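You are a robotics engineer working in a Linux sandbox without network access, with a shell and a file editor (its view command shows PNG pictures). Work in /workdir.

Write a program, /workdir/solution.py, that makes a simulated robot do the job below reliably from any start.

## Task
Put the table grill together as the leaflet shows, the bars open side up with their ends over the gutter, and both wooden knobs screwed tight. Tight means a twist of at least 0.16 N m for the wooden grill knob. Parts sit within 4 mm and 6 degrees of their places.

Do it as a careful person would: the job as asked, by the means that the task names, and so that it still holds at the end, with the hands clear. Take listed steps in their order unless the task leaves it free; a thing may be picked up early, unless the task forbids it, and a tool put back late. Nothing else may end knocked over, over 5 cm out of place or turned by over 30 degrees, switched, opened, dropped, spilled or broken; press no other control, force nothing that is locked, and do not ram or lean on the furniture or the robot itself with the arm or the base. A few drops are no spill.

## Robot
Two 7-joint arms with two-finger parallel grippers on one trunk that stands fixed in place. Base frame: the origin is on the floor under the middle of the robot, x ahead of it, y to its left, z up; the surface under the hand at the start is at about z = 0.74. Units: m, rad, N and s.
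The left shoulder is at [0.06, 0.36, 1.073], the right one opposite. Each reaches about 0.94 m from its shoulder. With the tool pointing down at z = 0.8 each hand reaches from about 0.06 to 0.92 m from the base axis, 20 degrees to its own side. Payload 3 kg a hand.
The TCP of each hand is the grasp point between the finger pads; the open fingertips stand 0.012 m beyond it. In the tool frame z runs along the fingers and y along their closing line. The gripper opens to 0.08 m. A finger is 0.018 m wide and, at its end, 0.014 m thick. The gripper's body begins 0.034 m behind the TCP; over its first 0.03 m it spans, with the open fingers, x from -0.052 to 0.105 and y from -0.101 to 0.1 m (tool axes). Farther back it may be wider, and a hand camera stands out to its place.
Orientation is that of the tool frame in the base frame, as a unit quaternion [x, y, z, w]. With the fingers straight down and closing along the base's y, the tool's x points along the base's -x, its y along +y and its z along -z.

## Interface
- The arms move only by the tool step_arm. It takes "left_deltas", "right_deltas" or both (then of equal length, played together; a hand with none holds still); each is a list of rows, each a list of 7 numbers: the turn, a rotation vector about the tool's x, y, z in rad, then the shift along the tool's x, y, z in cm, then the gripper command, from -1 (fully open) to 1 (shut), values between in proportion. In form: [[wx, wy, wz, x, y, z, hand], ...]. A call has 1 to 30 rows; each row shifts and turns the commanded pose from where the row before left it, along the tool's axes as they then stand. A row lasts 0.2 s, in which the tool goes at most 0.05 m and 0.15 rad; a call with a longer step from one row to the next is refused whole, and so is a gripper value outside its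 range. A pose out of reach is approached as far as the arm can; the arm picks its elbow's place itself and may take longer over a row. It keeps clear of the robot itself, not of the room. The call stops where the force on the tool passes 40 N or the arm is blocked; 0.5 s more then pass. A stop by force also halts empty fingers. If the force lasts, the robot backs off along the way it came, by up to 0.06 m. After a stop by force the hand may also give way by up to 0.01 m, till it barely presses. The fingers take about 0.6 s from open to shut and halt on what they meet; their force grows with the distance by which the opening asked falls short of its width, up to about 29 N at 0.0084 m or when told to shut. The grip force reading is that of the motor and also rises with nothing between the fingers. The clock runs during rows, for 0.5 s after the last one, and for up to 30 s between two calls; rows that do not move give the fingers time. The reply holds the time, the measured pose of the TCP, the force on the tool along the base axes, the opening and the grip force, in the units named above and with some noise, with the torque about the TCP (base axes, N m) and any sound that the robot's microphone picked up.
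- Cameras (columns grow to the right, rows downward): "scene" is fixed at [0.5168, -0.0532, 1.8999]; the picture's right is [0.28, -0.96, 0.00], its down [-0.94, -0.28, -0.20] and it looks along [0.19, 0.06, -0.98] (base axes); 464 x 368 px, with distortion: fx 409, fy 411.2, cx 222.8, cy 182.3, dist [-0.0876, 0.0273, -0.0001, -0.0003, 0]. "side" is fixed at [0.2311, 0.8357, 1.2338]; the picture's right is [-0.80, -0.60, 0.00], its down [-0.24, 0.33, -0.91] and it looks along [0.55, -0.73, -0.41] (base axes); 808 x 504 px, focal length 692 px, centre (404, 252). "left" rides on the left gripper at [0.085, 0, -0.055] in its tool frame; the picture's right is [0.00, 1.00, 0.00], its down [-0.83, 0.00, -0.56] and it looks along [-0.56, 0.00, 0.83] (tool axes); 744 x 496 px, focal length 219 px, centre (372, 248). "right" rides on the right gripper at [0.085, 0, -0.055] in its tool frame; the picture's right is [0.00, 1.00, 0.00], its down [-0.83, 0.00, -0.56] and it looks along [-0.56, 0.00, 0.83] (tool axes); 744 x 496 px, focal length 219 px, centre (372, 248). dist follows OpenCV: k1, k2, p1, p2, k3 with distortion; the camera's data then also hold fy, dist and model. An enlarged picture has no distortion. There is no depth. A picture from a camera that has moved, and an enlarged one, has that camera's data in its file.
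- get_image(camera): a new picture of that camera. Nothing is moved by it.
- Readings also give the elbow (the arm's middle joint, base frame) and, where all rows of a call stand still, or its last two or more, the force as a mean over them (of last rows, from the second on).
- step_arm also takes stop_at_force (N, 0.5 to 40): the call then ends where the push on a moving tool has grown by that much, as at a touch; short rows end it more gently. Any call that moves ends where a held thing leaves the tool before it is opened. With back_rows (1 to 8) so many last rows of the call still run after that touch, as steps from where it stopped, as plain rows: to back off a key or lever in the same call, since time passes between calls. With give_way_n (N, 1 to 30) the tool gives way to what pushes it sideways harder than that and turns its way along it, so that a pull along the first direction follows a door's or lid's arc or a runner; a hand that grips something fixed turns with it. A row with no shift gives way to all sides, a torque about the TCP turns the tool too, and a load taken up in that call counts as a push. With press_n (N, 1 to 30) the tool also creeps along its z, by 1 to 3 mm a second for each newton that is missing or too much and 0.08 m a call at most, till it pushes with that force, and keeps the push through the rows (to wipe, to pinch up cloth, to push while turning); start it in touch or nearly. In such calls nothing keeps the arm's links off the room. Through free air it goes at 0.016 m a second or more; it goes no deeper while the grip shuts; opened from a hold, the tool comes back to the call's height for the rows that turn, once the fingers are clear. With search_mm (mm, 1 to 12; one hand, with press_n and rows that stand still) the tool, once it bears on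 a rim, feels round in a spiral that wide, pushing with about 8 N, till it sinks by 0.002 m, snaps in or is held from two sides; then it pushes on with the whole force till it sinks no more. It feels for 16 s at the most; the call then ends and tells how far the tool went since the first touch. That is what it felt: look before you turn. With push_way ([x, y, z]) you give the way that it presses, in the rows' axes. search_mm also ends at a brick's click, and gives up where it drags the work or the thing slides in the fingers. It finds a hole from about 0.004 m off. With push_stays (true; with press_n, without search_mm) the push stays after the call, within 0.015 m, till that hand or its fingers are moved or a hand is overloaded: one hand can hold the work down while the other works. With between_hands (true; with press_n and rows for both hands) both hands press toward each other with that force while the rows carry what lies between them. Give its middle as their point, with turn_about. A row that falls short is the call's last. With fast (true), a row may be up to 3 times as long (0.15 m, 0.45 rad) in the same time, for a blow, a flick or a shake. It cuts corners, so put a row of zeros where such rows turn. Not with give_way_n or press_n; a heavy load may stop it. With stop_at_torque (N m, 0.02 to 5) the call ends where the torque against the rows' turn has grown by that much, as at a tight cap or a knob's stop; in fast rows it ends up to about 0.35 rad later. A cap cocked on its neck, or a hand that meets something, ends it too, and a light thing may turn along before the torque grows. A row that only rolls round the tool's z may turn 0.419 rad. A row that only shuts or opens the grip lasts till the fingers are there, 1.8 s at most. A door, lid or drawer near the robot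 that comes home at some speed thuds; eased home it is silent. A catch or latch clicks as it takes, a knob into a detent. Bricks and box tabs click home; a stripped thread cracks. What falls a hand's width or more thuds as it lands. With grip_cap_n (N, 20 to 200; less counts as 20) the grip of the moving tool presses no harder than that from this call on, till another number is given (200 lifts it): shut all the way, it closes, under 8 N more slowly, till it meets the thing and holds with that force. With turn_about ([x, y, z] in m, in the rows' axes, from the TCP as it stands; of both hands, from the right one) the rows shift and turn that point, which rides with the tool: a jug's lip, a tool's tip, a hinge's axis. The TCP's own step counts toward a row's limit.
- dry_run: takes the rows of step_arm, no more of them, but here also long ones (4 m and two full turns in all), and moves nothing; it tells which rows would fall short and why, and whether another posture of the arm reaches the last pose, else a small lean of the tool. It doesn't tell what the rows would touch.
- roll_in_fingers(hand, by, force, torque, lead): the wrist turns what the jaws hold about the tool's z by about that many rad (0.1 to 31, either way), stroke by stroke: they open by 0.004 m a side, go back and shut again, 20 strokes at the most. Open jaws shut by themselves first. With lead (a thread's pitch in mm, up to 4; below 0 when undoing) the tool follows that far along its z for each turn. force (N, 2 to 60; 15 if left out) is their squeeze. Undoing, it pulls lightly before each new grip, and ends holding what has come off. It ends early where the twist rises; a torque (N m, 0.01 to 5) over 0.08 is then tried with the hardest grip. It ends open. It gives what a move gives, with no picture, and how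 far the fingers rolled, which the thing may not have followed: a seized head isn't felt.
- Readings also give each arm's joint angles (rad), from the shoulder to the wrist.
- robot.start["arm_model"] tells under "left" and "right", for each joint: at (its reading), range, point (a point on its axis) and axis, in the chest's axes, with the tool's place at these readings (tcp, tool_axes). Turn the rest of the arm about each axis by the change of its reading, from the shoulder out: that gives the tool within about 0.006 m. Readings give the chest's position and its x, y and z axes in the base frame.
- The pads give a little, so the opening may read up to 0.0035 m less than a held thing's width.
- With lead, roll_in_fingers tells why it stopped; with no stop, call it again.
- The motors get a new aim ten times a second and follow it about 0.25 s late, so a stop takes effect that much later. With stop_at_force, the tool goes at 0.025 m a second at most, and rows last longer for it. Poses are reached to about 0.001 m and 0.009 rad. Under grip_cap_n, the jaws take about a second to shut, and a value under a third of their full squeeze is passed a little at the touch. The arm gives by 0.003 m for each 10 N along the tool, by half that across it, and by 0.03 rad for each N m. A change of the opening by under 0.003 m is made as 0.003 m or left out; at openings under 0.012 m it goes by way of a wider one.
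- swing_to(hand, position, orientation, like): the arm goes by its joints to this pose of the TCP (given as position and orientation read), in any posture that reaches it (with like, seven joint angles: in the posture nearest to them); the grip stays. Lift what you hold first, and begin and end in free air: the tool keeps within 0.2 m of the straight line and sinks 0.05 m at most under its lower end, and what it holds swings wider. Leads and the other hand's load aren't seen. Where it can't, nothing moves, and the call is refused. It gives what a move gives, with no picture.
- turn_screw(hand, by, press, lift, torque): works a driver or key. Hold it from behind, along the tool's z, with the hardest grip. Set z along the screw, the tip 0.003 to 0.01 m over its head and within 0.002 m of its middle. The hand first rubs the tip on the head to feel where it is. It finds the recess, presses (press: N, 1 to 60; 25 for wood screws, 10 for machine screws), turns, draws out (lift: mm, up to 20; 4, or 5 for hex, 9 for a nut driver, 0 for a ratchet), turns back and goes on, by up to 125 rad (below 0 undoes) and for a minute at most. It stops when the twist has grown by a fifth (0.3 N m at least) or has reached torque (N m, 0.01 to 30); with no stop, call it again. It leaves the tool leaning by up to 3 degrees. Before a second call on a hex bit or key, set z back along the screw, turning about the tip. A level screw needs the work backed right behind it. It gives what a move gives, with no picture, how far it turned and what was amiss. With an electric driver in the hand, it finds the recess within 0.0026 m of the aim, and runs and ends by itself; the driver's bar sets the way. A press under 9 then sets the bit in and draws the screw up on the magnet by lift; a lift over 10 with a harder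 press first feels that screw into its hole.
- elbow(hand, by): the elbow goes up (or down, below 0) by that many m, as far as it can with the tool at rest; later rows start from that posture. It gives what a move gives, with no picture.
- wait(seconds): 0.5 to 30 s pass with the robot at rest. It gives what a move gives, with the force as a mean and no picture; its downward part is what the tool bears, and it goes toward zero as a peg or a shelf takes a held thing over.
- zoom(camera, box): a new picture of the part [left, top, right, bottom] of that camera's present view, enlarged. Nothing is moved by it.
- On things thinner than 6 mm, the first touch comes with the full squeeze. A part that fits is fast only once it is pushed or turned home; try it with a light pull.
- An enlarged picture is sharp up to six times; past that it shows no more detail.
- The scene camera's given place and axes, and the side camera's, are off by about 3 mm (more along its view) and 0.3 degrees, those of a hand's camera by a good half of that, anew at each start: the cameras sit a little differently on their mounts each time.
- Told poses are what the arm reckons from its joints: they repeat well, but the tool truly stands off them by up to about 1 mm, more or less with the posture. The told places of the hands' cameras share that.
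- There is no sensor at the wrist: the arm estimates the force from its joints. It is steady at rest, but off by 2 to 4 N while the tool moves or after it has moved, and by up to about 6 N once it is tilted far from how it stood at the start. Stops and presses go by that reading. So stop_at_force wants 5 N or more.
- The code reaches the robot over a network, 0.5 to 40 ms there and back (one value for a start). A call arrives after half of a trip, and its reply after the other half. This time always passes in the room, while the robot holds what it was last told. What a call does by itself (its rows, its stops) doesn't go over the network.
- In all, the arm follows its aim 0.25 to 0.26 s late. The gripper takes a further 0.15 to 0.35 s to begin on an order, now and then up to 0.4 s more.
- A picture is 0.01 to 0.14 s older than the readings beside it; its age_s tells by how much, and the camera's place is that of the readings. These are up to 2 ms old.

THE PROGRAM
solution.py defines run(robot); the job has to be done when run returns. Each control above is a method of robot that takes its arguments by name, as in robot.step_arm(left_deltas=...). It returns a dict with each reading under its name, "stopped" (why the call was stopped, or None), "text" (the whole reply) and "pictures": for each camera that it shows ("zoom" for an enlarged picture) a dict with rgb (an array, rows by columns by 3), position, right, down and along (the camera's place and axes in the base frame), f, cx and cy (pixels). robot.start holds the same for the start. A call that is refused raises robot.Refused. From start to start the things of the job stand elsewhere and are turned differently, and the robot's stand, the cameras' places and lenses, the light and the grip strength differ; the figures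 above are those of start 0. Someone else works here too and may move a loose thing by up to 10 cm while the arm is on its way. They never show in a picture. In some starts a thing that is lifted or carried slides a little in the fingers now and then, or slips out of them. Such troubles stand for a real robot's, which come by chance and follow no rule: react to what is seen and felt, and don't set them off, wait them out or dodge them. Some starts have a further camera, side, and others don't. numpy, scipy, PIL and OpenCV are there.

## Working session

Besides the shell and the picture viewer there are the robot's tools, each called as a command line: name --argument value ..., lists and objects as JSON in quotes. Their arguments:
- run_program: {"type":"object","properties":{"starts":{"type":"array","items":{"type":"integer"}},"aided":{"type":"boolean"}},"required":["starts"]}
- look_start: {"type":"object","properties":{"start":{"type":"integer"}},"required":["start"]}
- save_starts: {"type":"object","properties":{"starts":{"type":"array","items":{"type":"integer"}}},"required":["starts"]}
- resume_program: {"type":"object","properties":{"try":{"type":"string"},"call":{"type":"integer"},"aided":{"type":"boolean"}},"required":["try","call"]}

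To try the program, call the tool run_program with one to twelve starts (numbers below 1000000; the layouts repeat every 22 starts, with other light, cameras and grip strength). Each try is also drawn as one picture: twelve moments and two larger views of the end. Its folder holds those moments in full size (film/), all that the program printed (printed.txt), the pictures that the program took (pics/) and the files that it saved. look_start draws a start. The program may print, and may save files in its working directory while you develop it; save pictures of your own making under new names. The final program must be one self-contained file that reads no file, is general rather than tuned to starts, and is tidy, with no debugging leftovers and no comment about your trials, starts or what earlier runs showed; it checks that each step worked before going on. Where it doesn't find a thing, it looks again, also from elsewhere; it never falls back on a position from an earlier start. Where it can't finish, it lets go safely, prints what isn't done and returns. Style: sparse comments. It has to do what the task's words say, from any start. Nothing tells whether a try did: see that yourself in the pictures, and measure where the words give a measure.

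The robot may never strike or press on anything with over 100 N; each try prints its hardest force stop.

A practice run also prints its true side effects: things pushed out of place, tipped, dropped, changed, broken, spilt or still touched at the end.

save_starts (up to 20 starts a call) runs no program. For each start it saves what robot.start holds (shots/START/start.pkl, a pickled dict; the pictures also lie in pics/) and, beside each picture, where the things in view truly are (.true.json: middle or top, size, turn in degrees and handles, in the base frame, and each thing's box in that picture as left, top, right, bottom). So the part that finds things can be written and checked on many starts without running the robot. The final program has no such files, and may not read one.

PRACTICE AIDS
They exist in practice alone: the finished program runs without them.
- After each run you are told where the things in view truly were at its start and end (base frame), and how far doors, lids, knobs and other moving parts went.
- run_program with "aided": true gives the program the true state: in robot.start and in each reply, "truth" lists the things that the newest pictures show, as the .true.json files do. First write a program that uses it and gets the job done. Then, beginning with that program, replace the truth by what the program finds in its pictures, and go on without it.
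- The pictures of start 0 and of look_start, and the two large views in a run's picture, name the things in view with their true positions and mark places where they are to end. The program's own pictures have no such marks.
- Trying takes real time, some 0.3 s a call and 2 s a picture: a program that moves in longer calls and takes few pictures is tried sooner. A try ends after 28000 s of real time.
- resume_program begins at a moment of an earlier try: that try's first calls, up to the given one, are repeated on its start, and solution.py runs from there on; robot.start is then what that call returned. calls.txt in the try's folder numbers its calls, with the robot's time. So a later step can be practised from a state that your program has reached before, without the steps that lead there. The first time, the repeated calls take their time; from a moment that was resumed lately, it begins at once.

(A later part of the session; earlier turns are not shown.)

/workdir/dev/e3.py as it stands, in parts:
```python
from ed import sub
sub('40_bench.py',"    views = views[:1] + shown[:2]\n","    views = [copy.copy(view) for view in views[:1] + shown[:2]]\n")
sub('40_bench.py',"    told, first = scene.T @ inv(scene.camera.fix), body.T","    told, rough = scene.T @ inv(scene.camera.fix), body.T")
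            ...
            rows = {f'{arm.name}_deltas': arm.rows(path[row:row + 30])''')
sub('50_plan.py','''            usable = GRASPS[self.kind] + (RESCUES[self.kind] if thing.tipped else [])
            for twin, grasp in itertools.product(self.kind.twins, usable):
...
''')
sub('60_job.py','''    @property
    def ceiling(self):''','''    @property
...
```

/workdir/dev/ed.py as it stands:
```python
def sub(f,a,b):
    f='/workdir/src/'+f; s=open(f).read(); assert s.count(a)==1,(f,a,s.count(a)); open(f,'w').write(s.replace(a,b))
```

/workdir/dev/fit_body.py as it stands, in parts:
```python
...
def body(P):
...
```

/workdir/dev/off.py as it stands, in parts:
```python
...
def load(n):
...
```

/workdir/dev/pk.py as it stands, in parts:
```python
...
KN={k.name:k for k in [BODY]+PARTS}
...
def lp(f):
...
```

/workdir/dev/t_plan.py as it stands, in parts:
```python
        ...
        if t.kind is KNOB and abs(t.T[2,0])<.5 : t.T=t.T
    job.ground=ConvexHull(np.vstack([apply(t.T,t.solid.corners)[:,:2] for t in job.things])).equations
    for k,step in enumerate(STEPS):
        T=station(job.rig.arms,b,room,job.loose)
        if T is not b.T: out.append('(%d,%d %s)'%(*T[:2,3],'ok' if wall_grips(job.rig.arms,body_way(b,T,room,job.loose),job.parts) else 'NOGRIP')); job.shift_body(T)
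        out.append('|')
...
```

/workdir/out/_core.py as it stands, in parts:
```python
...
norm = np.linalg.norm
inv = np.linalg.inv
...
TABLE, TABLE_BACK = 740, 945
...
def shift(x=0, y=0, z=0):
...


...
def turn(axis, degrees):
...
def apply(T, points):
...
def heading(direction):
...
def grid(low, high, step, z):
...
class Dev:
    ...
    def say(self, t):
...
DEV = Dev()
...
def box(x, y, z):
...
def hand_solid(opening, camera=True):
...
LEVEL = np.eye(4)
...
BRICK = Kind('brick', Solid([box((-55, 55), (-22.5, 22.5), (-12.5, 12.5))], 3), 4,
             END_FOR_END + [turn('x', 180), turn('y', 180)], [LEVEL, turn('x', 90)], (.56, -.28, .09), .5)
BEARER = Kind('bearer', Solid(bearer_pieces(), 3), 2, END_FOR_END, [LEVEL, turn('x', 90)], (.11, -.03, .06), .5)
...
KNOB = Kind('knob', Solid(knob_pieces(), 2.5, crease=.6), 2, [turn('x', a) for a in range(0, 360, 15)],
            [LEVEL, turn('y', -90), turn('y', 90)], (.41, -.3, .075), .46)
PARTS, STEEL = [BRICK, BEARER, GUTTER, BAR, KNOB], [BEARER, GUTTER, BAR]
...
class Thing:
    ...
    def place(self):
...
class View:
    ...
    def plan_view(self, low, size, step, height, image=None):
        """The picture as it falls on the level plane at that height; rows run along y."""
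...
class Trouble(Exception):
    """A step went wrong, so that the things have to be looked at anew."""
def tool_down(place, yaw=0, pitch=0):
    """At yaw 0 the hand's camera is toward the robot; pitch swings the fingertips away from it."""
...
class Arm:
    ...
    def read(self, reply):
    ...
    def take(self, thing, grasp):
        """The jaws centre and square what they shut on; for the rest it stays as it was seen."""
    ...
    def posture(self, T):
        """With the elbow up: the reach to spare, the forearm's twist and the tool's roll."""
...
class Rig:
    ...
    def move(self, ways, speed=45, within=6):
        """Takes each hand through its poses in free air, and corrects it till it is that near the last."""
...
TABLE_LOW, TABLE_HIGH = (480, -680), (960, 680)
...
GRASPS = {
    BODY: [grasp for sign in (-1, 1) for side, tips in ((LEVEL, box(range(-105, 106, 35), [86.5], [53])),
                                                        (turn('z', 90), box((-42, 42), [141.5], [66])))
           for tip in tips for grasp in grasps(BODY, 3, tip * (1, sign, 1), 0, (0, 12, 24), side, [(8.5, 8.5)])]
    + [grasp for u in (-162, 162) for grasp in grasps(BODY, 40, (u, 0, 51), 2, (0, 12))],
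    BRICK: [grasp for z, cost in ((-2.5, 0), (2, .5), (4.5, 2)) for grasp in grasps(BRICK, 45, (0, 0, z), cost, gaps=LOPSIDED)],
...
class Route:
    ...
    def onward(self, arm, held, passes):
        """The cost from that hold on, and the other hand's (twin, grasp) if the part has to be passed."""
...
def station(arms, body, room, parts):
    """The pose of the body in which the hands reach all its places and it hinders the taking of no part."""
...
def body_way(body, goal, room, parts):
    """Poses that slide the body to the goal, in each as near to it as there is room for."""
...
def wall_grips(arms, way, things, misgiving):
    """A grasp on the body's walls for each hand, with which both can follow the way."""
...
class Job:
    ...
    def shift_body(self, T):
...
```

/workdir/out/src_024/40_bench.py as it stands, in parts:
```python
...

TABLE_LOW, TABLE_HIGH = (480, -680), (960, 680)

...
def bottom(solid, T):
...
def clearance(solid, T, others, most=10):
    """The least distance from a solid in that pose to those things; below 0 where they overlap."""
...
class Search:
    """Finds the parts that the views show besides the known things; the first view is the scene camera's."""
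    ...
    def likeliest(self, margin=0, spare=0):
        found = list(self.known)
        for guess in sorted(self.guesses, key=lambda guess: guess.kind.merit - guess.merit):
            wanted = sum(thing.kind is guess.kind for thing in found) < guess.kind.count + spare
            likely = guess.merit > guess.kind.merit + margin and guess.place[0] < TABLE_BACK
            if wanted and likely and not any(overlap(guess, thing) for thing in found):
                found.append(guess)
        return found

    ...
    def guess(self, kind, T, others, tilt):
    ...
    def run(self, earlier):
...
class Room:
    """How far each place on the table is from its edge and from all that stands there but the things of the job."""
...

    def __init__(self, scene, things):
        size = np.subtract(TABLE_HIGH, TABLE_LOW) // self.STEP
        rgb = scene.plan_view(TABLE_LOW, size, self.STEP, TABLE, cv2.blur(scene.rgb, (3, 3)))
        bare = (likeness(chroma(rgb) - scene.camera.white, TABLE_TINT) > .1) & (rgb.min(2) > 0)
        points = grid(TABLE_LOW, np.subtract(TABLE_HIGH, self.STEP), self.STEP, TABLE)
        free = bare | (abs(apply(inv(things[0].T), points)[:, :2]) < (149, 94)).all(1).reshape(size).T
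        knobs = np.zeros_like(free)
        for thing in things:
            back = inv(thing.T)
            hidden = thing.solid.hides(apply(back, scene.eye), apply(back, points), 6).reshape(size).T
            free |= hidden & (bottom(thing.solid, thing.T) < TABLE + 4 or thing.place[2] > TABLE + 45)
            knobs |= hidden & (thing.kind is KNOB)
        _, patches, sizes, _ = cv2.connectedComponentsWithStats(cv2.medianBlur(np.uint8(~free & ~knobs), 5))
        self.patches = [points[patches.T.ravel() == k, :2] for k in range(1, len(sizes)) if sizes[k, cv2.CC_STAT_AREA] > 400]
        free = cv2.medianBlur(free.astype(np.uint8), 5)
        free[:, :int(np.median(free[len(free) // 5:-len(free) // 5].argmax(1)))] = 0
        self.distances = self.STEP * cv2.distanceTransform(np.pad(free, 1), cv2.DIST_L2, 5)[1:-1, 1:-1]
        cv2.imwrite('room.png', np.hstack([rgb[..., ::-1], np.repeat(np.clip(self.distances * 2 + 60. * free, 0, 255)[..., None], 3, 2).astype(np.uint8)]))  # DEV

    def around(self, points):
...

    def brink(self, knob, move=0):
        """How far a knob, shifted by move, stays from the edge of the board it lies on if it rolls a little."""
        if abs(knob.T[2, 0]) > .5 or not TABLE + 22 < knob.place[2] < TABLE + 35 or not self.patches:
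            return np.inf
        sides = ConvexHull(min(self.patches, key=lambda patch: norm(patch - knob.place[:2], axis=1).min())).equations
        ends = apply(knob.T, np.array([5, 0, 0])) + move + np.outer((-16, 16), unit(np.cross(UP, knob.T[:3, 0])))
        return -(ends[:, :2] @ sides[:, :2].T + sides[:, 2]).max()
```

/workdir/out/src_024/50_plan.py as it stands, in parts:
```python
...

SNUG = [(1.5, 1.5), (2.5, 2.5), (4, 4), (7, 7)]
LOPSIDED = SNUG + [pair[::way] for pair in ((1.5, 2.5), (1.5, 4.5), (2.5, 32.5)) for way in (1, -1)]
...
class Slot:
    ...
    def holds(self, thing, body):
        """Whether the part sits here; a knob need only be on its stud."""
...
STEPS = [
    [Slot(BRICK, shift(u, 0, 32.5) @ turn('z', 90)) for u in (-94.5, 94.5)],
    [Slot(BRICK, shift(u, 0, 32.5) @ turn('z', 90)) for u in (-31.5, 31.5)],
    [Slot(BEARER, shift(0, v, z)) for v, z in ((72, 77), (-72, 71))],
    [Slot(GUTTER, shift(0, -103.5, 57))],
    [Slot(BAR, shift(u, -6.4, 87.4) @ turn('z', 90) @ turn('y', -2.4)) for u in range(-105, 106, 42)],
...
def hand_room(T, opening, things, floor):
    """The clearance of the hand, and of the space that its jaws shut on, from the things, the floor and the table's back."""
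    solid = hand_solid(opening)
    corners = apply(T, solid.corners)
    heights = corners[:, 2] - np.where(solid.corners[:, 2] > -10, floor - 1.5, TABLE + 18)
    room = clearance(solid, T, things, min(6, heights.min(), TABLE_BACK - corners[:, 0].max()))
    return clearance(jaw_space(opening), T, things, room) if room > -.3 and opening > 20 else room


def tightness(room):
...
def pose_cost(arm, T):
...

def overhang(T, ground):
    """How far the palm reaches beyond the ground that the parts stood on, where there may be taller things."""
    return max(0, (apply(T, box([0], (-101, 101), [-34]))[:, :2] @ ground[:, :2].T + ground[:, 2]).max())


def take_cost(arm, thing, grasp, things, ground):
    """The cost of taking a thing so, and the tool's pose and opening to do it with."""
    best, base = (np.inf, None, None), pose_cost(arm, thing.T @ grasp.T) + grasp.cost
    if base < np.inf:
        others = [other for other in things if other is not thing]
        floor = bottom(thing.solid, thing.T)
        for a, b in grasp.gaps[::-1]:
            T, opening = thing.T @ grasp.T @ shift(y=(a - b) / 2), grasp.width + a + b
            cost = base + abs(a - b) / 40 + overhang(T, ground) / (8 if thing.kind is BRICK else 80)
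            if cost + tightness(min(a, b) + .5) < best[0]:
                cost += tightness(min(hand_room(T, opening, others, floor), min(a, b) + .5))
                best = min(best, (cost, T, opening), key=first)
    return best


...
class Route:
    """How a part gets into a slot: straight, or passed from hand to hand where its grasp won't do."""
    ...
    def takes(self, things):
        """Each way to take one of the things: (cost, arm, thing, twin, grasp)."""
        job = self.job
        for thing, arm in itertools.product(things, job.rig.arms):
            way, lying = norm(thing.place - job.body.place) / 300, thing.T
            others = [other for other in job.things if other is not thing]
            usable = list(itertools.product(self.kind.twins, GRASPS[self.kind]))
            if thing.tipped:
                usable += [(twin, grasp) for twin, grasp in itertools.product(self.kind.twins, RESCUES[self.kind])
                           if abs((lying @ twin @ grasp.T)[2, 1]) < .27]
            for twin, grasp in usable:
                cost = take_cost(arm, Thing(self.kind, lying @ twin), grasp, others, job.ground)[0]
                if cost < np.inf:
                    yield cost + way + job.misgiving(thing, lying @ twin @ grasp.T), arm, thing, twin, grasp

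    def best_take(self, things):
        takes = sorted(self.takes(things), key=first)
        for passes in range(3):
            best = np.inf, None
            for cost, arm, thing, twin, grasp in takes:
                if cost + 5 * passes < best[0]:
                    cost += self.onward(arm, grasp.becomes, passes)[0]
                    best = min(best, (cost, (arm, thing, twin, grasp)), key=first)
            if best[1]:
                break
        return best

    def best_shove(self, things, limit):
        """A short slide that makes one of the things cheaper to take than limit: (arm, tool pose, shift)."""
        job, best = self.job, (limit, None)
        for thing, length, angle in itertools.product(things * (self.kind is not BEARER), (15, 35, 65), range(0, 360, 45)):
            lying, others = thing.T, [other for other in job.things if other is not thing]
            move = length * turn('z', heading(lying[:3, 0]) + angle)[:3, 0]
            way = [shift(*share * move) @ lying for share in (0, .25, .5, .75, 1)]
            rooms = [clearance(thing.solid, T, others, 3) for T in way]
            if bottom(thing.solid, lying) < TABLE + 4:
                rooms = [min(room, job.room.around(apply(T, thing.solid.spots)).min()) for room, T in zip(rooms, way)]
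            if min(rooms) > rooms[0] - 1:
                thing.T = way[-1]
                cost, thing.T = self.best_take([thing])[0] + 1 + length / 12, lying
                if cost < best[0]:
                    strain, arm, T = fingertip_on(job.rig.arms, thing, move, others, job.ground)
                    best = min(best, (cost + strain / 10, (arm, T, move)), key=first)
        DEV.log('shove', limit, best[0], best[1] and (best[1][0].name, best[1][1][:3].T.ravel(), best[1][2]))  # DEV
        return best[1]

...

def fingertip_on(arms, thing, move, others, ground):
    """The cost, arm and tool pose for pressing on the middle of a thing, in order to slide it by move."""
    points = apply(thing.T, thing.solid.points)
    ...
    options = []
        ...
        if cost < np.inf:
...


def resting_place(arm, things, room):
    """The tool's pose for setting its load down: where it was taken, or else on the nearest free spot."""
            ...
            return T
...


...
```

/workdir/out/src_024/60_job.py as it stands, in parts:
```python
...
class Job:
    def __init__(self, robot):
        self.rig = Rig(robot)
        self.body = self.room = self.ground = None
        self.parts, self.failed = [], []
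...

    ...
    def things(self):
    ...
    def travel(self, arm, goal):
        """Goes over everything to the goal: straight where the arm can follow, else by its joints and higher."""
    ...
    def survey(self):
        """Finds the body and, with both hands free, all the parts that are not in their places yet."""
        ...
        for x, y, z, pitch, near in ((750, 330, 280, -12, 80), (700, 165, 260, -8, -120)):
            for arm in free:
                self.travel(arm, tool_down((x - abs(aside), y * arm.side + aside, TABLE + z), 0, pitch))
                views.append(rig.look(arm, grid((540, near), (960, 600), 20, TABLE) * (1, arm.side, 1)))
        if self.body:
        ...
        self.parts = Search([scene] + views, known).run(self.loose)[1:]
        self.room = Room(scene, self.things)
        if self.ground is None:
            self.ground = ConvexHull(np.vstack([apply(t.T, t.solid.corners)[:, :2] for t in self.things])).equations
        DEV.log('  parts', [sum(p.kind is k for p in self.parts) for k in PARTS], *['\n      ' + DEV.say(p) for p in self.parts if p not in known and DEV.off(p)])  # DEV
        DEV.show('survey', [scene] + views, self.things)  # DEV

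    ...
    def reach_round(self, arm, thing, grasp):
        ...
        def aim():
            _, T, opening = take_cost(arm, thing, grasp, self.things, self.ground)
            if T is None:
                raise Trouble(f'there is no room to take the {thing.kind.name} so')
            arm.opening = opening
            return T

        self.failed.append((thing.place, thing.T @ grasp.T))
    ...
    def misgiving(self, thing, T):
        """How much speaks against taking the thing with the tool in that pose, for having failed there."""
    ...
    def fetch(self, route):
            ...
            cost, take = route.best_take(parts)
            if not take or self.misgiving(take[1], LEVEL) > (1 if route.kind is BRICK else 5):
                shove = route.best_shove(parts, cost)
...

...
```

```bash
cd /workdir/dev && cat > e1.py <<'EOF'
from ed import sub
sub('40_bench.py',"TABLE_LOW, TABLE_HIGH = (480, -680), (960, 680)","TABLE_LOW, TABLE_HIGH = (480, -680), (1000, 680)")
sub('40_bench.py',"guess.place[0] < TABLE_BACK\n","guess.place[0] < TABLE_BACK + 60 * (guess.kind not in STEEL)\n")
sub('40_bench.py',"    def __init__(self, scene, things):\n        size","    def __init__(self, scene, things, before=None):\n        corners = np.vstack([apply(thing.T, thing.solid.corners)[:, :2] for thing in things])\n        self.ground = before.ground if before else ConvexHull(corners).equations\n        size")
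sub('40_bench.py',"    def brink(self, knob, move=0):",'''    def overhang(self, T):
        """How far the palm reaches beyond the ground that the parts first stood on, where there may be taller things."""
        return max(0, (apply(T, box([0], (-101, 101), [-34]))[:, :2] @ self.ground[:, :2].T + self.ground[:, 2]).max())

    def obstructs(self, T, opening):
        """Whether the fingertips come down to the table where it is not bare."""
        tips = apply(T, box((-9, 9), np.outer((-1, 1), (opening / 2, opening / 2 + 14)).ravel(), (0, 12)))
        return (self.around(tips[tips[:, 2] < TABLE + 13]) < self.STEP).any()

    def brink(self, knob, move=0):''')
sub('50_plan.py','''def overhang(T, ground):
    """How far the palm reaches beyond the ground that the parts stood on, where there may be taller things."""
    return max(0, (apply(T, box([0], (-101, 101), [-34]))[:, :2] @ ground[:, :2].T + ground[:, 2]).max())


def take_cost(arm, thing, grasp, things, ground):''','''def take_cost(arm, thing, grasp, things, room, slack=0):''')
sub('50_plan.py','''            cost = base + abs(a - b) / 40 + overhang(T, ground) / (8 if thing.kind is BRICK else 80)
            if cost + tightness(min(a, b) + .5) < best[0]:
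                cost += tightness(min(hand_room(T, opening, others, floor), min(a, b) + .5))''','''            cost = base + abs(a - b) / 40 + room.overhang(T) / (8 if thing.kind is BRICK else 80)
            cost += AWKWARD * room.obstructs(T, opening)
            if cost + tightness(min(a, b) + .5) < best[0]:
                cost += tightness(min(hand_room(T, opening, others, floor) + slack, min(a, b) + .5))''')
sub('50_plan.py','''    room = clearance(solid, T, things, min(6, heights.min(), TABLE_BACK - corners[:, 0].max()))
''','''    back = TABLE_BACK + 10 + .4 * (corners[:, 2] - TABLE) - corners[:, 0]
    room = clearance(solid, T, things, min(6, heights.min(), back.min()))
''')
sub('50_plan.py',"SNUG = [(1.5","AWKWARD = 25\nSNUG = [(1.5")
s=open('/workdir/src/50_plan.py').read().replace('job.ground','job.room'); open('/workdir/src/50_plan.py','w').write(s)
sub('50_plan.py',s[s.index('def fingertip_on'):s.index('def resting_place')],'''def fingertip_on(arms, thing, move, others, room):
    """The cost, arm and tool pose for pressing on a thing, at its middle if that is in reach, to slide it by move."""
    points = apply(thing.T, thing.solid.points)
    top = points[np.argsort(norm(points[:, :2] - thing.place[:2], axis=1))[:len(points) // 3], 2].max()
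    points, options = points[points[:, 2] > top - 1], []
    for arm, share in itertools.product(arms, (0, .7)):
        near = points[np.argmin(norm(points - arm.shoulder, axis=1))]
        spot = (*thing.place[:2] + share * (near - thing.place)[:2], top)
        for yaw, pitch in itertools.product(range(0, 360, 30), (0, -15, 15, -30, 30, -45, 45)):
            T = tool_down(spot, yaw, pitch) @ shift(-9 * np.sign(pitch), 0, -12)
            ends = T, shift(*move) @ T
            cost = 30 * share + abs(pitch) / 12 + max(pose_cost(arm, end) + room.overhang(end) / 8 for end in ends)
            if cost < np.inf:
                cost += tightness(min(hand_room(end, 2, others, TABLE) for end in ends))
            options.append((cost, arm, T))
    return min(options, key=first)


''')
sub('60_job.py',"self.body = self.room = self.ground = None","self.body = self.room = None")
sub('60_job.py','''        self.room = Room(scene, self.things)
        if self.ground is None:
            self.ground = ConvexHull(np.vstack([apply(t.T, t.solid.corners)[:, :2] for t in self.things])).equations
''','''        self.room = Room(scene, self.things, self.room)
''')
sub('60_job.py','''            _, T, opening = take_cost(arm, thing, grasp, self.things, self.ground)
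            if T is None:
                raise Trouble(f'there is no room to take the {thing.kind.name} so')
            arm.opening = opening
            return T
''','''            for slack in (0, 1.5):
                _, T, opening = take_cost(arm, thing, grasp, self.things, self.room, slack)
                if T is not None:
                    arm.opening = opening
                    return T
            raise Trouble(f'there is no room to take the {thing.kind.name} so')
''')
sub('60_job.py',"if not take or self.misgiving(take[1], LEVEL) > (1 if route.kind is BRICK else 5):","if cost > AWKWARD or self.misgiving(take[1], LEVEL) > (1 if route.kind is BRICK else 5):")
sub('60_job.py','''            for arm in free:
                self.travel(arm, tool_down((x''','''            for arm in free:
                arm.opening = 80
                self.travel(arm, tool_down((x''')
sub('60_job.py',"grid((540, near), (960, 600), 20, TABLE)","grid((540, near), (980, 600), 20, TABLE)")
EOF
python3 e1.py && cat core.py && cat > t_b.py <<'EOF'
from pk import *
class R:
    def __init__(s,n): s.start=pickle.load(open(f'../shots/{n}/start.pkl','rb'))
DEV.log=lambda *a: a[0]=='shove' and print('   ',*map(DEV.fmt,a))
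f,kind,n=sys.argv[1],KN[sys.argv[2]],int(sys.argv[3])
V,T,O=lp(f); sc=V[0]
V0,T0,_=lp(sorted(glob.glob(f.rsplit('/',1)[0]+'/d*survey.pkl'))[0]); r0=Room(V0[0],T0); lp(f)
job=Job(R(n)); job.body=T[0]
known=[T[0]]+[t for t in T[1:] if (abs(apply(inv(T[0].T),t.place)[:2])<(180,120)).all() and t.place[2]>768]
job.parts=Search(V,known).run(())[1:]
job.room=Room(sc,job.things,r0)
for slot in [s for st in STEPS for s in st]:
    for p in job.parts:
        if p.kind is slot.kind and slot.holds(p,job.body): job.filled[slot]=p
slot=[s for st in STEPS for s in st if s.kind is kind and s not in job.filled][0]
route=Route(job,slot); parts=[p for p in job.loose if p.kind is kind]
print([DEV.say(p) for p in parts])
for c,arm,th,tw,g in sorted(route.takes(parts),key=first)[:8]: print(round(c,1),arm.name,g.T[:3,3],g.T[:3,2],(th.T@tw@g.T)[:3,2])
t=time.time(); cost,take=route.best_take(parts); print(cost,time.time()-t)
route.best_shove(parts,cost); print(time.time()-t)
EOF
ls ../runs/024_start53/*survey.pkl; python3 t_b.py ../runs/024_start60/d203_survey.pkl brick 16
```

```text
import sys,os; os.environ['OPENBLAS_NUM_THREADS']='1'; sys.path.insert(0,'/workdir/dev')
import build,time,pickle,glob,json
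open('/workdir/out/_core.py','w').write(build.text())
exec(compile(build.text(),'/workdir/out/_core.py','exec'))
from mont import mont
from sv import survey
np.set_printoptions(precision=2,suppress=True,linewidth=200)
def draw(view,things,others=(),gamma=.65,r=14,crop=None):
    im=(255*(view.rgb[...,::-1]/255.)**gamma).astype(np.uint8).copy(); allp=[]
    for k,t in enumerate(things):
        idx=view.visible(t,list(others)+list(things),most=2000); uv=view.project(apply(t.T,t.solid.points[idx])); allp.append(uv)
        for a,b in uv: cv2.circle(im,(int(a*16),int(b*16)),r,[(0,255,0),(255,255,0),(0,255,255),(255,0,255)][k%4],-1,cv2.LINE_AA,4)
    if crop is not None and len(np.vstack(allp)):
        uv=np.vstack(allp); lo=np.maximum(uv.min(0)-crop,0).astype(int); hi=(uv.max(0)+crop).astype(int); im=im[lo[1]:hi[1],lo[0]:hi[0]]
    return im
../runs/024_start53/d031_survey.pkl
../runs/024_start53/d073_survey.pkl
../runs/024_start53/d515_survey.pkl
../runs/024_start53/d621_survey.pkl
../runs/024_start53/d662_survey.pkl
../runs/024_start53/d697_survey.pkl
../runs/024_start53/d734_survey.pkl
../runs/024_start53/d771_survey.pkl
../runs/024_start53/d806_survey.pkl
../runs/024_start53/d847_survey.pkl
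../runs/024_start53/d920_survey.pkl
['brick [ 953.34 -254.13  752.97] yaw 108.3 pitch 0.4 roll -1.1 m 0.63 err[ 0.34 -0.13  0.97] 0']
inf 0.015229940414428711
    shove inf inf None
0.4258453845977783
```

```bash
cd /workdir/dev && cat > t_c.py <<'EOF'
exec(open('t_b.py').read().split('for c,arm,th')[0])
th=parts[0]; others=[t for t in job.things if t is not th]
lying=th.T
for length in (15,35,65,95):
  for angle in range(0,360,45):
    move=length*turn('z',heading(lying[:3,0])+angle)[:3,0]
    way=[shift(*s*move)@lying for s in (0,.25,.5,.75,1)]
    rooms=[min(clearance(th.solid,T,others,3),job.room.around(apply(T,th.solid.spots)).min()) for T in way]
    th.T=way[-1]; c=route.best_take([th])[0]; th.T=lying
    if c<np.inf:
        f=fingertip_on(job.rig.arms,th,move,others,job.room)
        print(length,move,rooms,c,f[0],f[1].name,f[2][:3].T.ravel())
EOF
python3 t_c.py ../runs/024_start60/d203_survey.pkl brick 16;  python3 t_b.py ../runs/024_start53/d621_survey.pkl knob 9; python3 t_b.py ../runs/024_start53/d697_survey.pkl knob 9;python3 t_b.py ../runs/024_start53/d806_survey.pkl knob 9
```

```text
['brick [ 953.34 -254.13  752.97] yaw 108.3 pitch 0.4 roll -1.1 m 0.63 err[ 0.34 -0.13  0.97] 0']
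95 [-90.22 -29.76   0.  ] [3, 3, 3, np.float32(0.0), np.float32(0.0)] 8.607852251330025 inf left [  -1.      0.     -0.      0.      1.      0.      0.      0.     -1.    953.34 -254.13  778.09]
['knob [590.28 358.71 756.47] yaw -119.7 pitch -2.2 roll 0.0 m 0.57 err[0.28 0.71 0.47] 2']
4.8 left [-0. -0.  2.] [ 0.  0. -1.] [-0.42  0.28 -0.87]
5.6 left [-0.  0.  2.] [ 0. -0. -1.] [ 0.45 -0.22 -0.87]
27.9 left [-17.  -0.   0.] [-0.  0. -1.] [ 0.02  0.03 -1.  ]
27.9 left [11. -0.  0.] [-0.  0. -1.] [ 0.02  0.03 -1.  ]
28.3 left [11.  0.  0.] [ 0.  0. -1.] [ 0.02  0.03 -1.  ]
28.3 left [-17.   0.   0.] [ 0.  0. -1.] [ 0.02  0.03 -1.  ]
28.9 left [-20.11   0.     0.84] [ 0.26 -0.   -0.97] [-0.11 -0.19 -0.97]
29.0 left [7.89 0.   0.84] [ 0.26 -0.   -0.97] [-0.11 -0.19 -0.97]
38.37935372977648 1.0864605903625488
    shove 38.38 16.61 (left [ -0.87   0.5   -0.     0.5    0.87   0.     0.    -0.    -1.   590.28 358.71 784.43] [-13.03   7.44   0.  ])
4.78960919380188
['knob [581.16 349.53 755.31] yaw -119.6 pitch 0.6 roll -0.0 m 0.53 err[-0.84  0.53  0.31] 90']
2.9 left [11. -0.  0.] [-0.  0. -1.] [-0.01 -0.01 -1.  ]
3.4 left [11.  0.  0.] [ 0.  0. -1.] [-0.01 -0.01 -1.  ]
3.8 left [-0. -0.  2.] [ 0.  0. -1.] [-0.23  0.12 -0.97]
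4.1 left [7.89 0.   0.84] [ 0.26 -0.   -0.97] [-0.13 -0.23 -0.96]
4.1 left [-0. -0.  2.] [ 0.  0. -1.] [-0.44  0.24 -0.87]
4.3 left [14.11  0.    0.84] [-0.26  0.   -0.97] [ 0.12  0.22 -0.97]
4.4 left [-0. -0.  2.] [ 0.  0. -1.] [-0.01 -0.01 -1.  ]
4.9 left [7.89 0.   0.84] [ 0.26  0.   -0.97] [-0.13 -0.23 -0.96]
6.357461578107635 0.3626129627227783
    shove 6.36 6.36 None
4.331964731216431
['knob [574.22 343.8  755.25] yaw -120.0 pitch -1.3 roll -0.0 m 0.54 err[-0.78  0.8   0.25] 89']
3.0 left [11. -0.  0.] [-0.  0. -1.] [ 0.01  0.02 -1.  ]
3.1 left [-17.  -0.   0.] [-0.  0. -1.] [ 0.01  0.02 -1.  ]
3.4 left [11.  0.  0.] [ 0.  0. -1.] [ 0.01  0.02 -1.  ]
3.5 left [-17.   0.   0.] [ 0.  0. -1.] [ 0.01  0.02 -1.  ]
3.9 left [-0. -0.  2.] [ 0.  0. -1.] [-0.21  0.15 -0.97]
4.0 left [-0. -0.  2.] [ 0.  0. -1.] [-0.42  0.27 -0.87]
4.0 left [-0. -0.  2.] [ 0.  0. -1.] [ 0.01  0.02 -1.  ]
4.1 left [7.89 0.   0.84] [ 0.26 -0.   -0.97] [-0.12 -0.2  -0.97]
13.604697979673597 1.295039415359497
    shove 13.60 13.60 None
7.210293292999268
```

```bash
cd /workdir/dev && cat > t_d.py <<'EOF'
exec(open('t_b.py').read().split('for c,arm,th')[0])
th=parts[0]; c=th.place
im=sc.plan_view(c[:2]-(80,80),(640,640),.25,740,sc.rgb); im=np.ascontiguousarray((255*(im[...,::-1]/255.)**.7).astype(np.uint8))
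for p in grid(np.round((c[:2]-80-TABLE_LOW)/4)*4+TABLE_LOW,c[:2]+80,4,740):
    if job.room.around(p)<4: cv2.circle(im,tuple(((p[:2]-c[:2]+80)*4).astype(int)),2,(0,0,255),-1)
for g in GRASPS[KNOB]:
    if g.T[0,3]==-17 and g.T[2,2]<-.99:
        for tw in KNOB.twins:
            T=th.T@tw@g.T
            if T[2,2]<-.99:
                for p in apply(T,box((-9,9),(-33,-19,19,33),[12])): cv2.circle(im,tuple(((p[:2]-c[:2]+80)*4).astype(int)),3,(255,0,0),-1)
v=V[1]; im2=v.plan_view(c[:2]-(80,80),(640,640),.25,751,v.rgb)[...,::-1]
cv2.imwrite('m.jpg',np.hstack([im,im2])[::-1])
EOF
python3 t_d.py ../runs/024_start53/d806_survey.pkl knob 9
```

```text
['knob [574.22 343.8  755.25] yaw -120.0 pitch -1.3 roll -0.0 m 0.54 err[-0.78  0.8   0.25] 89']
```

View /workdir/dev/m.jpg

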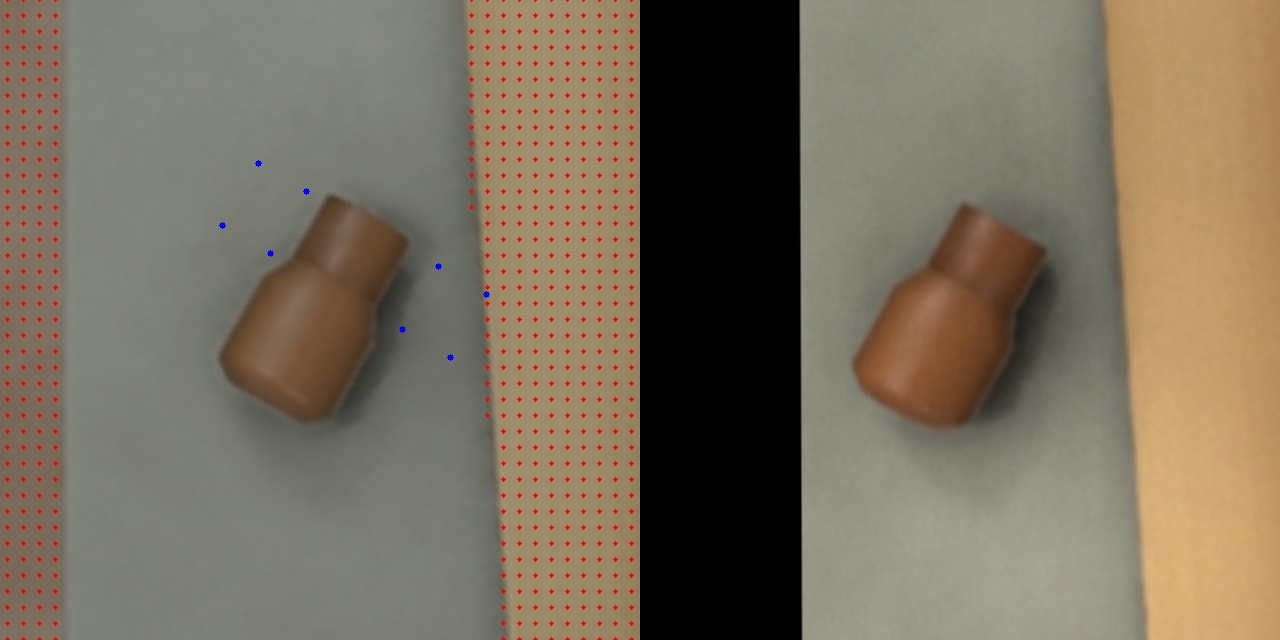

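```bash
cd /workdir/dev && python3 - <<'EOF'
from ed import sub
sub('40_bench.py',"TABLE + 13]) < self.STEP).any()","TABLE + 13]) <= self.STEP).any()")
EOF
cat > t_c.py <<'EOF'
exec(open('t_b.py').read().split('for c,arm,th')[0])
th=parts[0]; others=[t for t in job.things if t is not th]
arm=job.rig.right; print(arm.rolls,arm.shoulder)
points = apply(th.T, th.solid.points); top=765.5; points=points[points[:,2]>top-1]
near = points[np.argmin(norm(points - arm.shoulder, axis=1))]
spot = (*th.place[:2] + .7 * (near - th.place)[:2], top); print(spot)
for yaw, pitch in itertools.product(range(0, 360, 30), (-30, 30, -45, 45)):
    T = tool_down(spot, yaw, pitch) @ shift(-9 * np.sign(pitch), 0, -12)
    if arm.posture(T)[0]>-10: print(yaw,pitch,np.array(arm.posture(T)),pose_cost(arm,T),hand_room(T,2,others,TABLE), bottom(hand_solid(2),T), apply(T,hand_solid(2).corners)[:,0].max())
im=sc.plan_view(TABLE_LOW,np.subtract(TABLE_HIGH,TABLE_LOW),1,740,sc.rgb)[...,::-1].copy()
for p in grid(TABLE_LOW,np.subtract(TABLE_HIGH,4),4,740):
    if job.room.around(p)<4: cv2.circle(im,tuple(((p[:2]-TABLE_LOW)).astype(int)),0,(0,0,255),-1)
cv2.imwrite('m.jpg',cv2.resize(im[::-1][600:],None,fx=1.3,fy=1.3))
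EOF
python3 t_c.py ../runs/024_start60/d203_survey.pkl brick 16
```

```text
['brick [ 953.34 -254.13  752.97] yaw 108.3 pitch 0.4 roll -1.1 m 0.63 err[ 0.34 -0.13  0.97] 0']
[-119.  209.] [  59.96 -360.02 1073.  ]
(np.float64(926.5132621517882), np.float64(-223.5957566979358), 765.5)
0 30 [  1.73  -8.65 -15.44] inf 6 765.5 954.3408117826391
0 45 [  1.46 -11.21 -68.98] inf -14.420310216782923 743.5796897832171 939.2411842131461
30 30 [-2.04 17.43 33.24] inf 6 765.5 978.8446778647461
30 45 [ 6.31 43.48 76.56] 2.5070515068955164 -14.420310216782923 743.5796897832171 966.6029307449597
150 -45 [  1.8  -51.54  98.58] inf 6 765.5 966.6029307449597
180 -30 [  1.73  -8.65 164.56] inf 6 765.5 993.0343868172741
180 -45 [  1.46 -11.21 111.02] inf 6 765.5 961.1614944299291
210 -30 [ -2.04  17.43 213.24] inf 6 765.5 992.1222460004107
210 -45 [   6.31   43.48 -103.44] 3.6933821370664033 6 765.5 966.6029307449597
330 45 [  1.8  -51.54 -81.42] inf -14.420310216782923 743.5796897832171 966.6029307449597
```

View /workdir/dev/m.jpg

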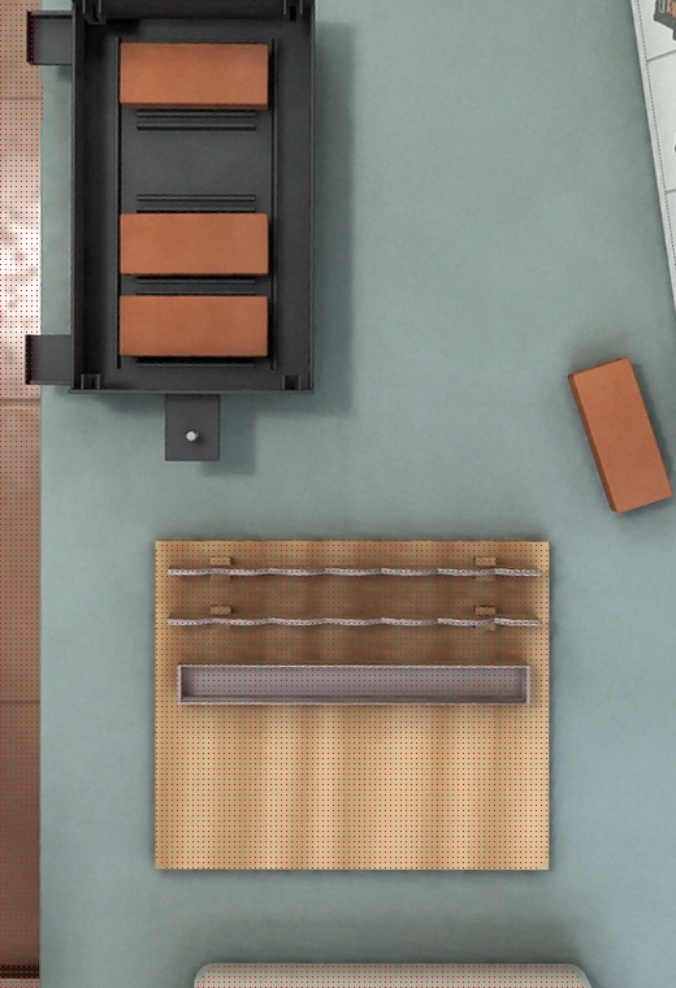

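```bash
cd /workdir/dev && python3 - <<'EOF'
from ed import sub
sub('50_plan.py',"""        job, best = self.job, (limit, None)
        for thing, length, angle in itertools.product(things * (self.kind is not BEARER), (15, 35, 65), range(0, 360, 45)):
""","""        job, best, things = self.job, (limit, None), things * (self.kind is not BEARER)
        for length, thing, angle in itertools.product((15, 35, 65, 100, 135), things, range(0, 360, 45)):
            if length > 65 and best[0] < np.inf:
                break
""")
sub('50_plan.py',"in itertools.product(range(0, 360, 30), (0, -15, 15, -30, 30, -45, 45)):","in itertools.product(range(0, 360, 30), (0, -15, 15, -30, 30, -40, 40, -50, 50)):")
sub('50_plan.py',"itertools.product(arms, (0, .7))","itertools.product(arms, (0, .5, .8))")
EOF
python3 t_b.py ../runs/024_start60/d203_survey.pkl brick 16; python3 t_b.py ../runs/024_start53/d621_survey.pkl knob 9; python3 t_b.py ../runs/024_start53/d697_survey.pkl knob 9;python3 t_b.py ../runs/024_start53/d806_survey.pkl knob 9
```

```text
['brick [ 953.34 -254.13  752.97] yaw 108.3 pitch 0.4 roll -1.1 m 0.63 err[ 0.34 -0.13  0.97] 0']
inf 0.014757633209228516
    shove inf 18.38 (right [   0.77   -0.      0.64   -0.     -1.      0.      0.64   -0.     -0.77  933.36 -232.32  781.07] [-120.56   60.75    0.  ])
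1.3106732368469238
['knob [590.28 358.71 756.47] yaw -119.7 pitch -2.2 roll 0.0 m 0.57 err[0.28 0.71 0.47] 2']
27.9 left [-17.  -0.   0.] [-0.  0. -1.] [ 0.02  0.03 -1.  ]
27.9 left [11. -0.  0.] [-0.  0. -1.] [ 0.02  0.03 -1.  ]
28.3 left [11.  0.  0.] [ 0.  0. -1.] [ 0.02  0.03 -1.  ]
28.3 left [-17.   0.   0.] [ 0.  0. -1.] [ 0.02  0.03 -1.  ]
28.9 left [-20.11   0.     0.84] [ 0.26 -0.   -0.97] [-0.11 -0.19 -0.97]
29.0 left [7.89 0.   0.84] [ 0.26 -0.   -0.97] [-0.11 -0.19 -0.97]
29.1 left [-0. -0.  2.] [ 0.  0. -1.] [-0.21  0.16 -0.97]
29.1 left [-0. -0.  2.] [ 0.  0. -1.] [ 0.02  0.03 -1.  ]
38.37935372977648 1.1380419731140137
    shove 38.38 18.24 (left [ -0.87   0.5   -0.     0.5    0.87   0.     0.    -0.    -1.   590.28 358.71 784.43] [-33.76  -9.23   0.  ])
6.787105321884155
['knob [581.16 349.53 755.31] yaw -119.6 pitch 0.6 roll -0.0 m 0.53 err[-0.84  0.53  0.31] 90']
3.0 left [11. -0.  0.] [-0.  0. -1.] [-0.01 -0.01 -1.  ]
3.5 left [11.  0.  0.] [ 0.  0. -1.] [-0.01 -0.01 -1.  ]
4.1 left [7.89 0.   0.84] [ 0.26 -0.   -0.97] [-0.13 -0.23 -0.96]
4.3 left [14.11  0.    0.84] [-0.26  0.   -0.97] [ 0.12  0.22 -0.97]
4.9 left [7.89 0.   0.84] [ 0.26  0.   -0.97] [-0.13 -0.23 -0.96]
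5.2 left [12.  0.  2.] [-0.57  0.   -0.82] [ 0.28  0.49 -0.83]
8.7 right [12.  0.  2.] [-0.57  0.   -0.82] [ 0.28  0.49 -0.83]
27.9 left [-17.  -0.   0.] [-0.  0. -1.] [-0.01 -0.01 -1.  ]
6.357461578107635 0.3536999225616455
    shove 6.36 6.36 None
4.350263833999634
['knob [574.22 343.8  755.25] yaw -120.0 pitch -1.3 roll -0.0 m 0.54 err[-0.78  0.8   0.25] 89']
3.0 left [11. -0.  0.] [-0.  0. -1.] [ 0.01  0.02 -1.  ]
3.4 left [11.  0.  0.] [ 0.  0. -1.] [ 0.01  0.02 -1.  ]
3.9 left [-0. -0.  2.] [ 0.  0. -1.] [-0.21  0.15 -0.97]
4.0 left [-0. -0.  2.] [ 0.  0. -1.] [-0.42  0.27 -0.87]
4.0 left [-0. -0.  2.] [ 0.  0. -1.] [ 0.01  0.02 -1.  ]
4.1 left [7.89 0.   0.84] [ 0.26 -0.   -0.97] [-0.12 -0.2  -0.97]
4.3 left [14.11  0.    0.84] [-0.26  0.   -0.97] [ 0.14  0.24 -0.96]
4.6 left [-0.  0.  2.] [ 0. -0. -1.] [ 0.24 -0.11 -0.97]
38.43803131300693 1.1588239669799805
    shove 38.44 16.17 (left [ -0.87   0.5   -0.     0.5    0.87   0.     0.    -0.    -1.   574.22 343.8  783.23] [ -7.49 -13.     0.  ])
9.61785340309143
```

```bash
cd /workdir/dev && python3 - <<'EOF'
from ed import sub
sub('50_plan.py',"""        takes = sorted(self.takes(things), key=first)
        for passes in range(3):
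            best = np.inf, None
""","""        takes, best = sorted(self.takes(things), key=first), (np.inf, None)
        for passes in range(3):
""")
sub('50_plan.py',"""            if best[1]:
                break
        return best
""","""            if best[0] < AWKWARD:
                break
        return best
""")
sub('50_plan.py',"            if min(rooms) > rooms[0] - 1:\n","            if min(rooms) > rooms[0] - 1 and way[-1][0, 3] > min(lying[0, 3], job.room.front + 55):\n")
sub('40_bench.py',"""        free[:, :int(np.median(free[len(free) // 5:-len(free) // 5].argmax(1)))] = 0
""","""        edge = int(np.median(free[len(free) // 5:-len(free) // 5].argmax(1)))
        free[:, :edge], self.front = 0, TABLE_LOW[0] + self.STEP * edge
""")
import re
s=open('t_plan.py').read()
s=s.replace("    job.ground=ConvexHull(np.vstack([apply(t.T,t.solid.corners)[:,:2] for t in job.things])).equations\n","").replace("job.loose),job.parts)","job.loose),job.parts,lambda T:0)")
open('t_plan.py','w').write(s)
EOF
python3 t_b.py ../runs/024_start53/d621_survey.pkl knob 9|tail -3; python3 t_b.py ../runs/024_start53/d806_survey.pkl knob 9|tail -3; (python3 t_plan.py $(seq 0 10) > /tmp/a.txt 2>&1 & python3 t_plan.py $(seq 11 21) > /tmp/b.txt 2>&1; wait); cat /tmp/a.txt /tmp/b.txt
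```

```text
38.37935372977648 3.133599281311035
    shove 38.38 18.61 (left [ -0.87   0.5   -0.     0.5    0.87   0.     0.    -0.    -1.   590.28 358.71 784.43] [-17.35 -30.4    0.  ])
7.768544435501099
22.684523717662934 3.30670166015625
    shove 22.68 16.59 (left [ -0.87   0.5   -0.     0.5    0.87   0.     0.    -0.    -1.   574.22 343.8  783.23] [-3.89 14.49  0.  ])
7.337665319442749
0 (640,30 ok) | r6 r7 | r11 r12 | r2 r2 | r2 | l2 l3 l3 l3 l4 l3 | l11* l4 16s
1 (670,20 ok) | r7 r8 | r11 r13 | r2 r2 | r2 | l2 l3 l3 l4 l4 l5 | l3 l3 14s
2 (630,70 ok) | r7 r7 | r11 r12 | r1 r2 | r2 | l2 l2 l2 l2 l3 l4 | l11* l5 15s
3 (650,-40 ok) | r7 r7 | r12 r12 | r2 r2 | r2 | l2 l3 l3 l3 l3 l3 | r7 l4 15s
4 (630,-70 ok) | r7 r7 | r12 r13 | r2 r2 | r2 | l2 l3 l3 l2 l2 l4 | l4 l4 12s
Traceback (most recent call last):
  File "/workdir/dev/t_plan.py", line 6, in <module>
    V=load(n); sc=V['scene']; hv=[V[k] for k in ('watchl','watchr','topl','topr','midl','midr')]
  File "/workdir/dev/off.py", line 10, in load
    L=survey(n); sh=L['shots']; cams={k:Cam(k) for k in ('scene','left','right')}
  File "/workdir/dev/sv.py", line 3, in survey
    f=sorted(glob.glob(f'/workdir/runs/*_start{n}/survey.pkl'))[-1]; L=pickle.load(open(f,'rb'))
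      ~~~~~~~~~~~~~~~~~~~~~~~~~~~~~~~~~~~~~~~~~~~~~~~~~~~~~~~~~^^^^
IndexError: list index out of range
11 (630,-60 ok) | r7 r9 | r12 r13 | r2 r2 | r2 | l2 l3 l3 l3 l3 l3 | r2 l11* 19s
12 (660,-30 ok) | r7 r7 | r11 r12 | r2 r7 | r2 | l2 l3 l3 l3 l4 l3 | l13 l10* 22s
Traceback (most recent call last):
  File "/workdir/dev/t_plan.py", line 6, in <module>
    V=load(n); sc=V['scene']; hv=[V[k] for k in ('watchl','watchr','topl','topr','midl','midr')]
  File "/workdir/dev/off.py", line 10, in load
    L=survey(n); sh=L['shots']; cams={k:Cam(k) for k in ('scene','left','right')}
  File "/workdir/dev/sv.py", line 3, in survey
    f=sorted(glob.glob(f'/workdir/runs/*_start{n}/survey.pkl'))[-1]; L=pickle.load(open(f,'rb'))
      ~~~~~~~~~~~~~~~~~~~~~~~~~~~~~~~~~~~~~~~~~~~~~~~~~~~~~~~~~^^^^
IndexError: list index out of range
```

```bash
cd /workdir/dev && cat > t_plan2.py <<'EOF'
from pk import *
class R:
    def __init__(s,n): s.start=pickle.load(open(f'../shots/{n}/start.pkl','rb'))
DEV.log=lambda *a: a[0]=='shove' and print('   ',*map(DEV.fmt,a))
L=json.load(open('first.json'))
for n in sys.argv[1:]:
    if n not in L: print(n,'none'); continue
    V,T,O=lp(L[n][0]); sc=V[0]; job=Job(R(n)); job.body=b=T[0]; job.parts=T[1:]; T0=time.time(); out=[]; job.room=room=Room(sc,job.things)
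    for k,step in enumerate(STEPS):
        if k==0:
            T=station(job.rig.arms,b,room,job.loose)
            if T is not b.T: out.append('(%d,%d %s)'%(*T[:2,3],'ok' if wall_grips(job.rig.arms,body_way(b,T,room,job.loose),job.parts,lambda T:0) else 'NOGRIP')); job.shift_body(T)
        out.append('|')
        for slot in sorted(step, key=lambda slot: apply(job.body.T, slot.T[:3, 3])[1]):
            loose=[p for p in job.loose if p.kind is slot.kind]; route=Route(job,slot)
            if not loose: out.append('MISSING'); continue
            cost,take=route.best_take(loose)
            out.append('%s%.0f%s'%(take[0].name[0],cost,'*'*bool(route.onward(take[0],take[3],2)[1])) if take else 'NONE')
            if cost>AWKWARD: route.best_shove(loose,cost)
            th=take[1] if take else loose[0]; th.T=b.T@slot.T; job.filled[slot]=th
    print(n,*out,room.front,'%.0fs'%(time.time()-T0),flush=True)
EOF
(python3 t_plan2.py $(seq 0 10) > /tmp/a.txt 2>&1 & python3 t_plan2.py $(seq 11 21) > /tmp/b.txt 2>&1; wait); cat /tmp/a.txt /tmp/b.txt
```

```text
0 (640,30 ok) | r6 r7 | r11 r12 | r2 r3 | r2 | l2 l3 l3 l3 l4 l3 | l11* l4 512 12s
1 (670,20 ok) | r6 r8 | r11 r13 | r2 r2 | r2 | l3 l3 l3 l4 l4 l5 | l3 l4 564 10s
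    shove inf inf None
    shove inf inf None
    shove inf inf None
2 (610,-160 ok) | NONE r23 | NONE NONE | r3 l3 | l3 | r5 l3 l3 l4 l5 l20* | l11* l5 512 32s
3 (650,-30 ok) | r6 r7 | r12 r12 | r2 r2 | r2 | l2 l3 l3 l3 l4 l4 | l9 l11* 512 15s
4 (630,-70 ok) | r7 r7 | r12 r13 | r2 r2 | r2 | l2 l3 l2 l2 l2 l4 | l12* l15* 512 13s
5 (640,-50 ok) | r7 r7 | r12 r12 | r2 r2 | r2 | l2 l3 l3 l3 l4 l3 | l16* l24* 512 14s
6 (630,70 ok) | r7 r7 | r11 r12 | r2 r2 | r2 | l2 l3 l3 l3 l3 l3 | l12* l5 516 11s
7 (660,10 ok) | r7 r8 | r11 r13 | r2 r2 | r4 | l2 l3 l3 l3 l4 l4 | l8 l21* 564 13s
8 (640,-50 ok) | r8 r9 | r12 r12 | r2 r2 | r2 | l2 l3 l3 l3 l4 l3 | l17* l1 512 13s
    shove 26.53 25.94 (left [ -0.87   0.5   -0.     0.5    0.87   0.     0.    -0.    -1.   591.13 358.28 784.27] [-14.44  -4.06   0.  ])
9 (660,-10 ok) | r7 r7 | r11 r12 | r3 r6 | r2 | l2 l3 l3 l3 l4 l3 | r10 l27* 512 22s
10 (670,-30 ok) | r7 r9 | r11 r13 | r2 r2 | r3 | l3 l4 l4 l4 l4 l4 | l4 l5 564 9s
11 (630,-60 ok) | r7 r7 | r12 r13 | r2 r2 | r2 | l2 l3 l3 l3 l3 l3 | r3 l11* 512 17s
12 (660,-40 ok) | r6 r6 | r11 r11 | r2 r7 | r2 | l2 l3 l3 l3 l4 l3 | l17* l23* 516 20s
13 (680,-30 ok) | r6 r8 | r12 r14 | r2 r2 | r2 | l3 l3 l3 l4 l4 l4 | l5 l12* 564 12s
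14 (680,-10 ok) | r6 r8 | r11 r13 | r2 r2 | r2 | l3 l4 l3 l3 l4 l4 | l6 l21* 564 16s
15 (640,30 ok) | r6 r7 | r11 r12 | r2 r3 | r2 | l2 l3 l3 l3 l4 l3 | l11* l19* 516 14s
    shove inf 10.45 (right [   0.87   -0.      0.5    -0.     -1.      0.      0.5    -0.     -0.87  898.13 -263.27  779.51] [-58.54  28.25   0.  ])
16 (620,-100 ok) | r6 r13 | r12 NONE | r2 r2 | r2 | l3 l3 l3 l3 l4 l4 | r6 r11* 512 13s
    shove inf 8.05 (right [   0.      0.97    0.26    1.     -0.      0.      0.      0.26   -0.97  733.91 -341.34  787.07] [-0.07 35.    0.  ])
17 (680,-20 ok) | r8 r10 | r11 r13 | r2 r2 | NONE | l2 l2 r3 l4 l4 l3 | l6 l19* 564 15s
18 (680,-20 ok) | r6 r7 | r11 r13 | r2 r2 | r2 | l3 l4 l4 l4 l5 l4 | l7 l18* 564 11s
19 (630,70 ok) | r7 r7 | r11 r12 | r2 r2 | r2 | l2 l3 l3 l3 l4 l3 | l10* l8 512 12s
20 (640,-50 ok) | r5 r6 | r12 r12 | r2 r5 | r3 | l2 l2 l2 l4 l3 l4 | l7 l12* 512 13s
21 (670,-50 ok) | r6 r8 | r12 r14 | r2 r2 | r2 | l2 l3 l3 l3 l4 l4 | l4 l24* 564 14s
```

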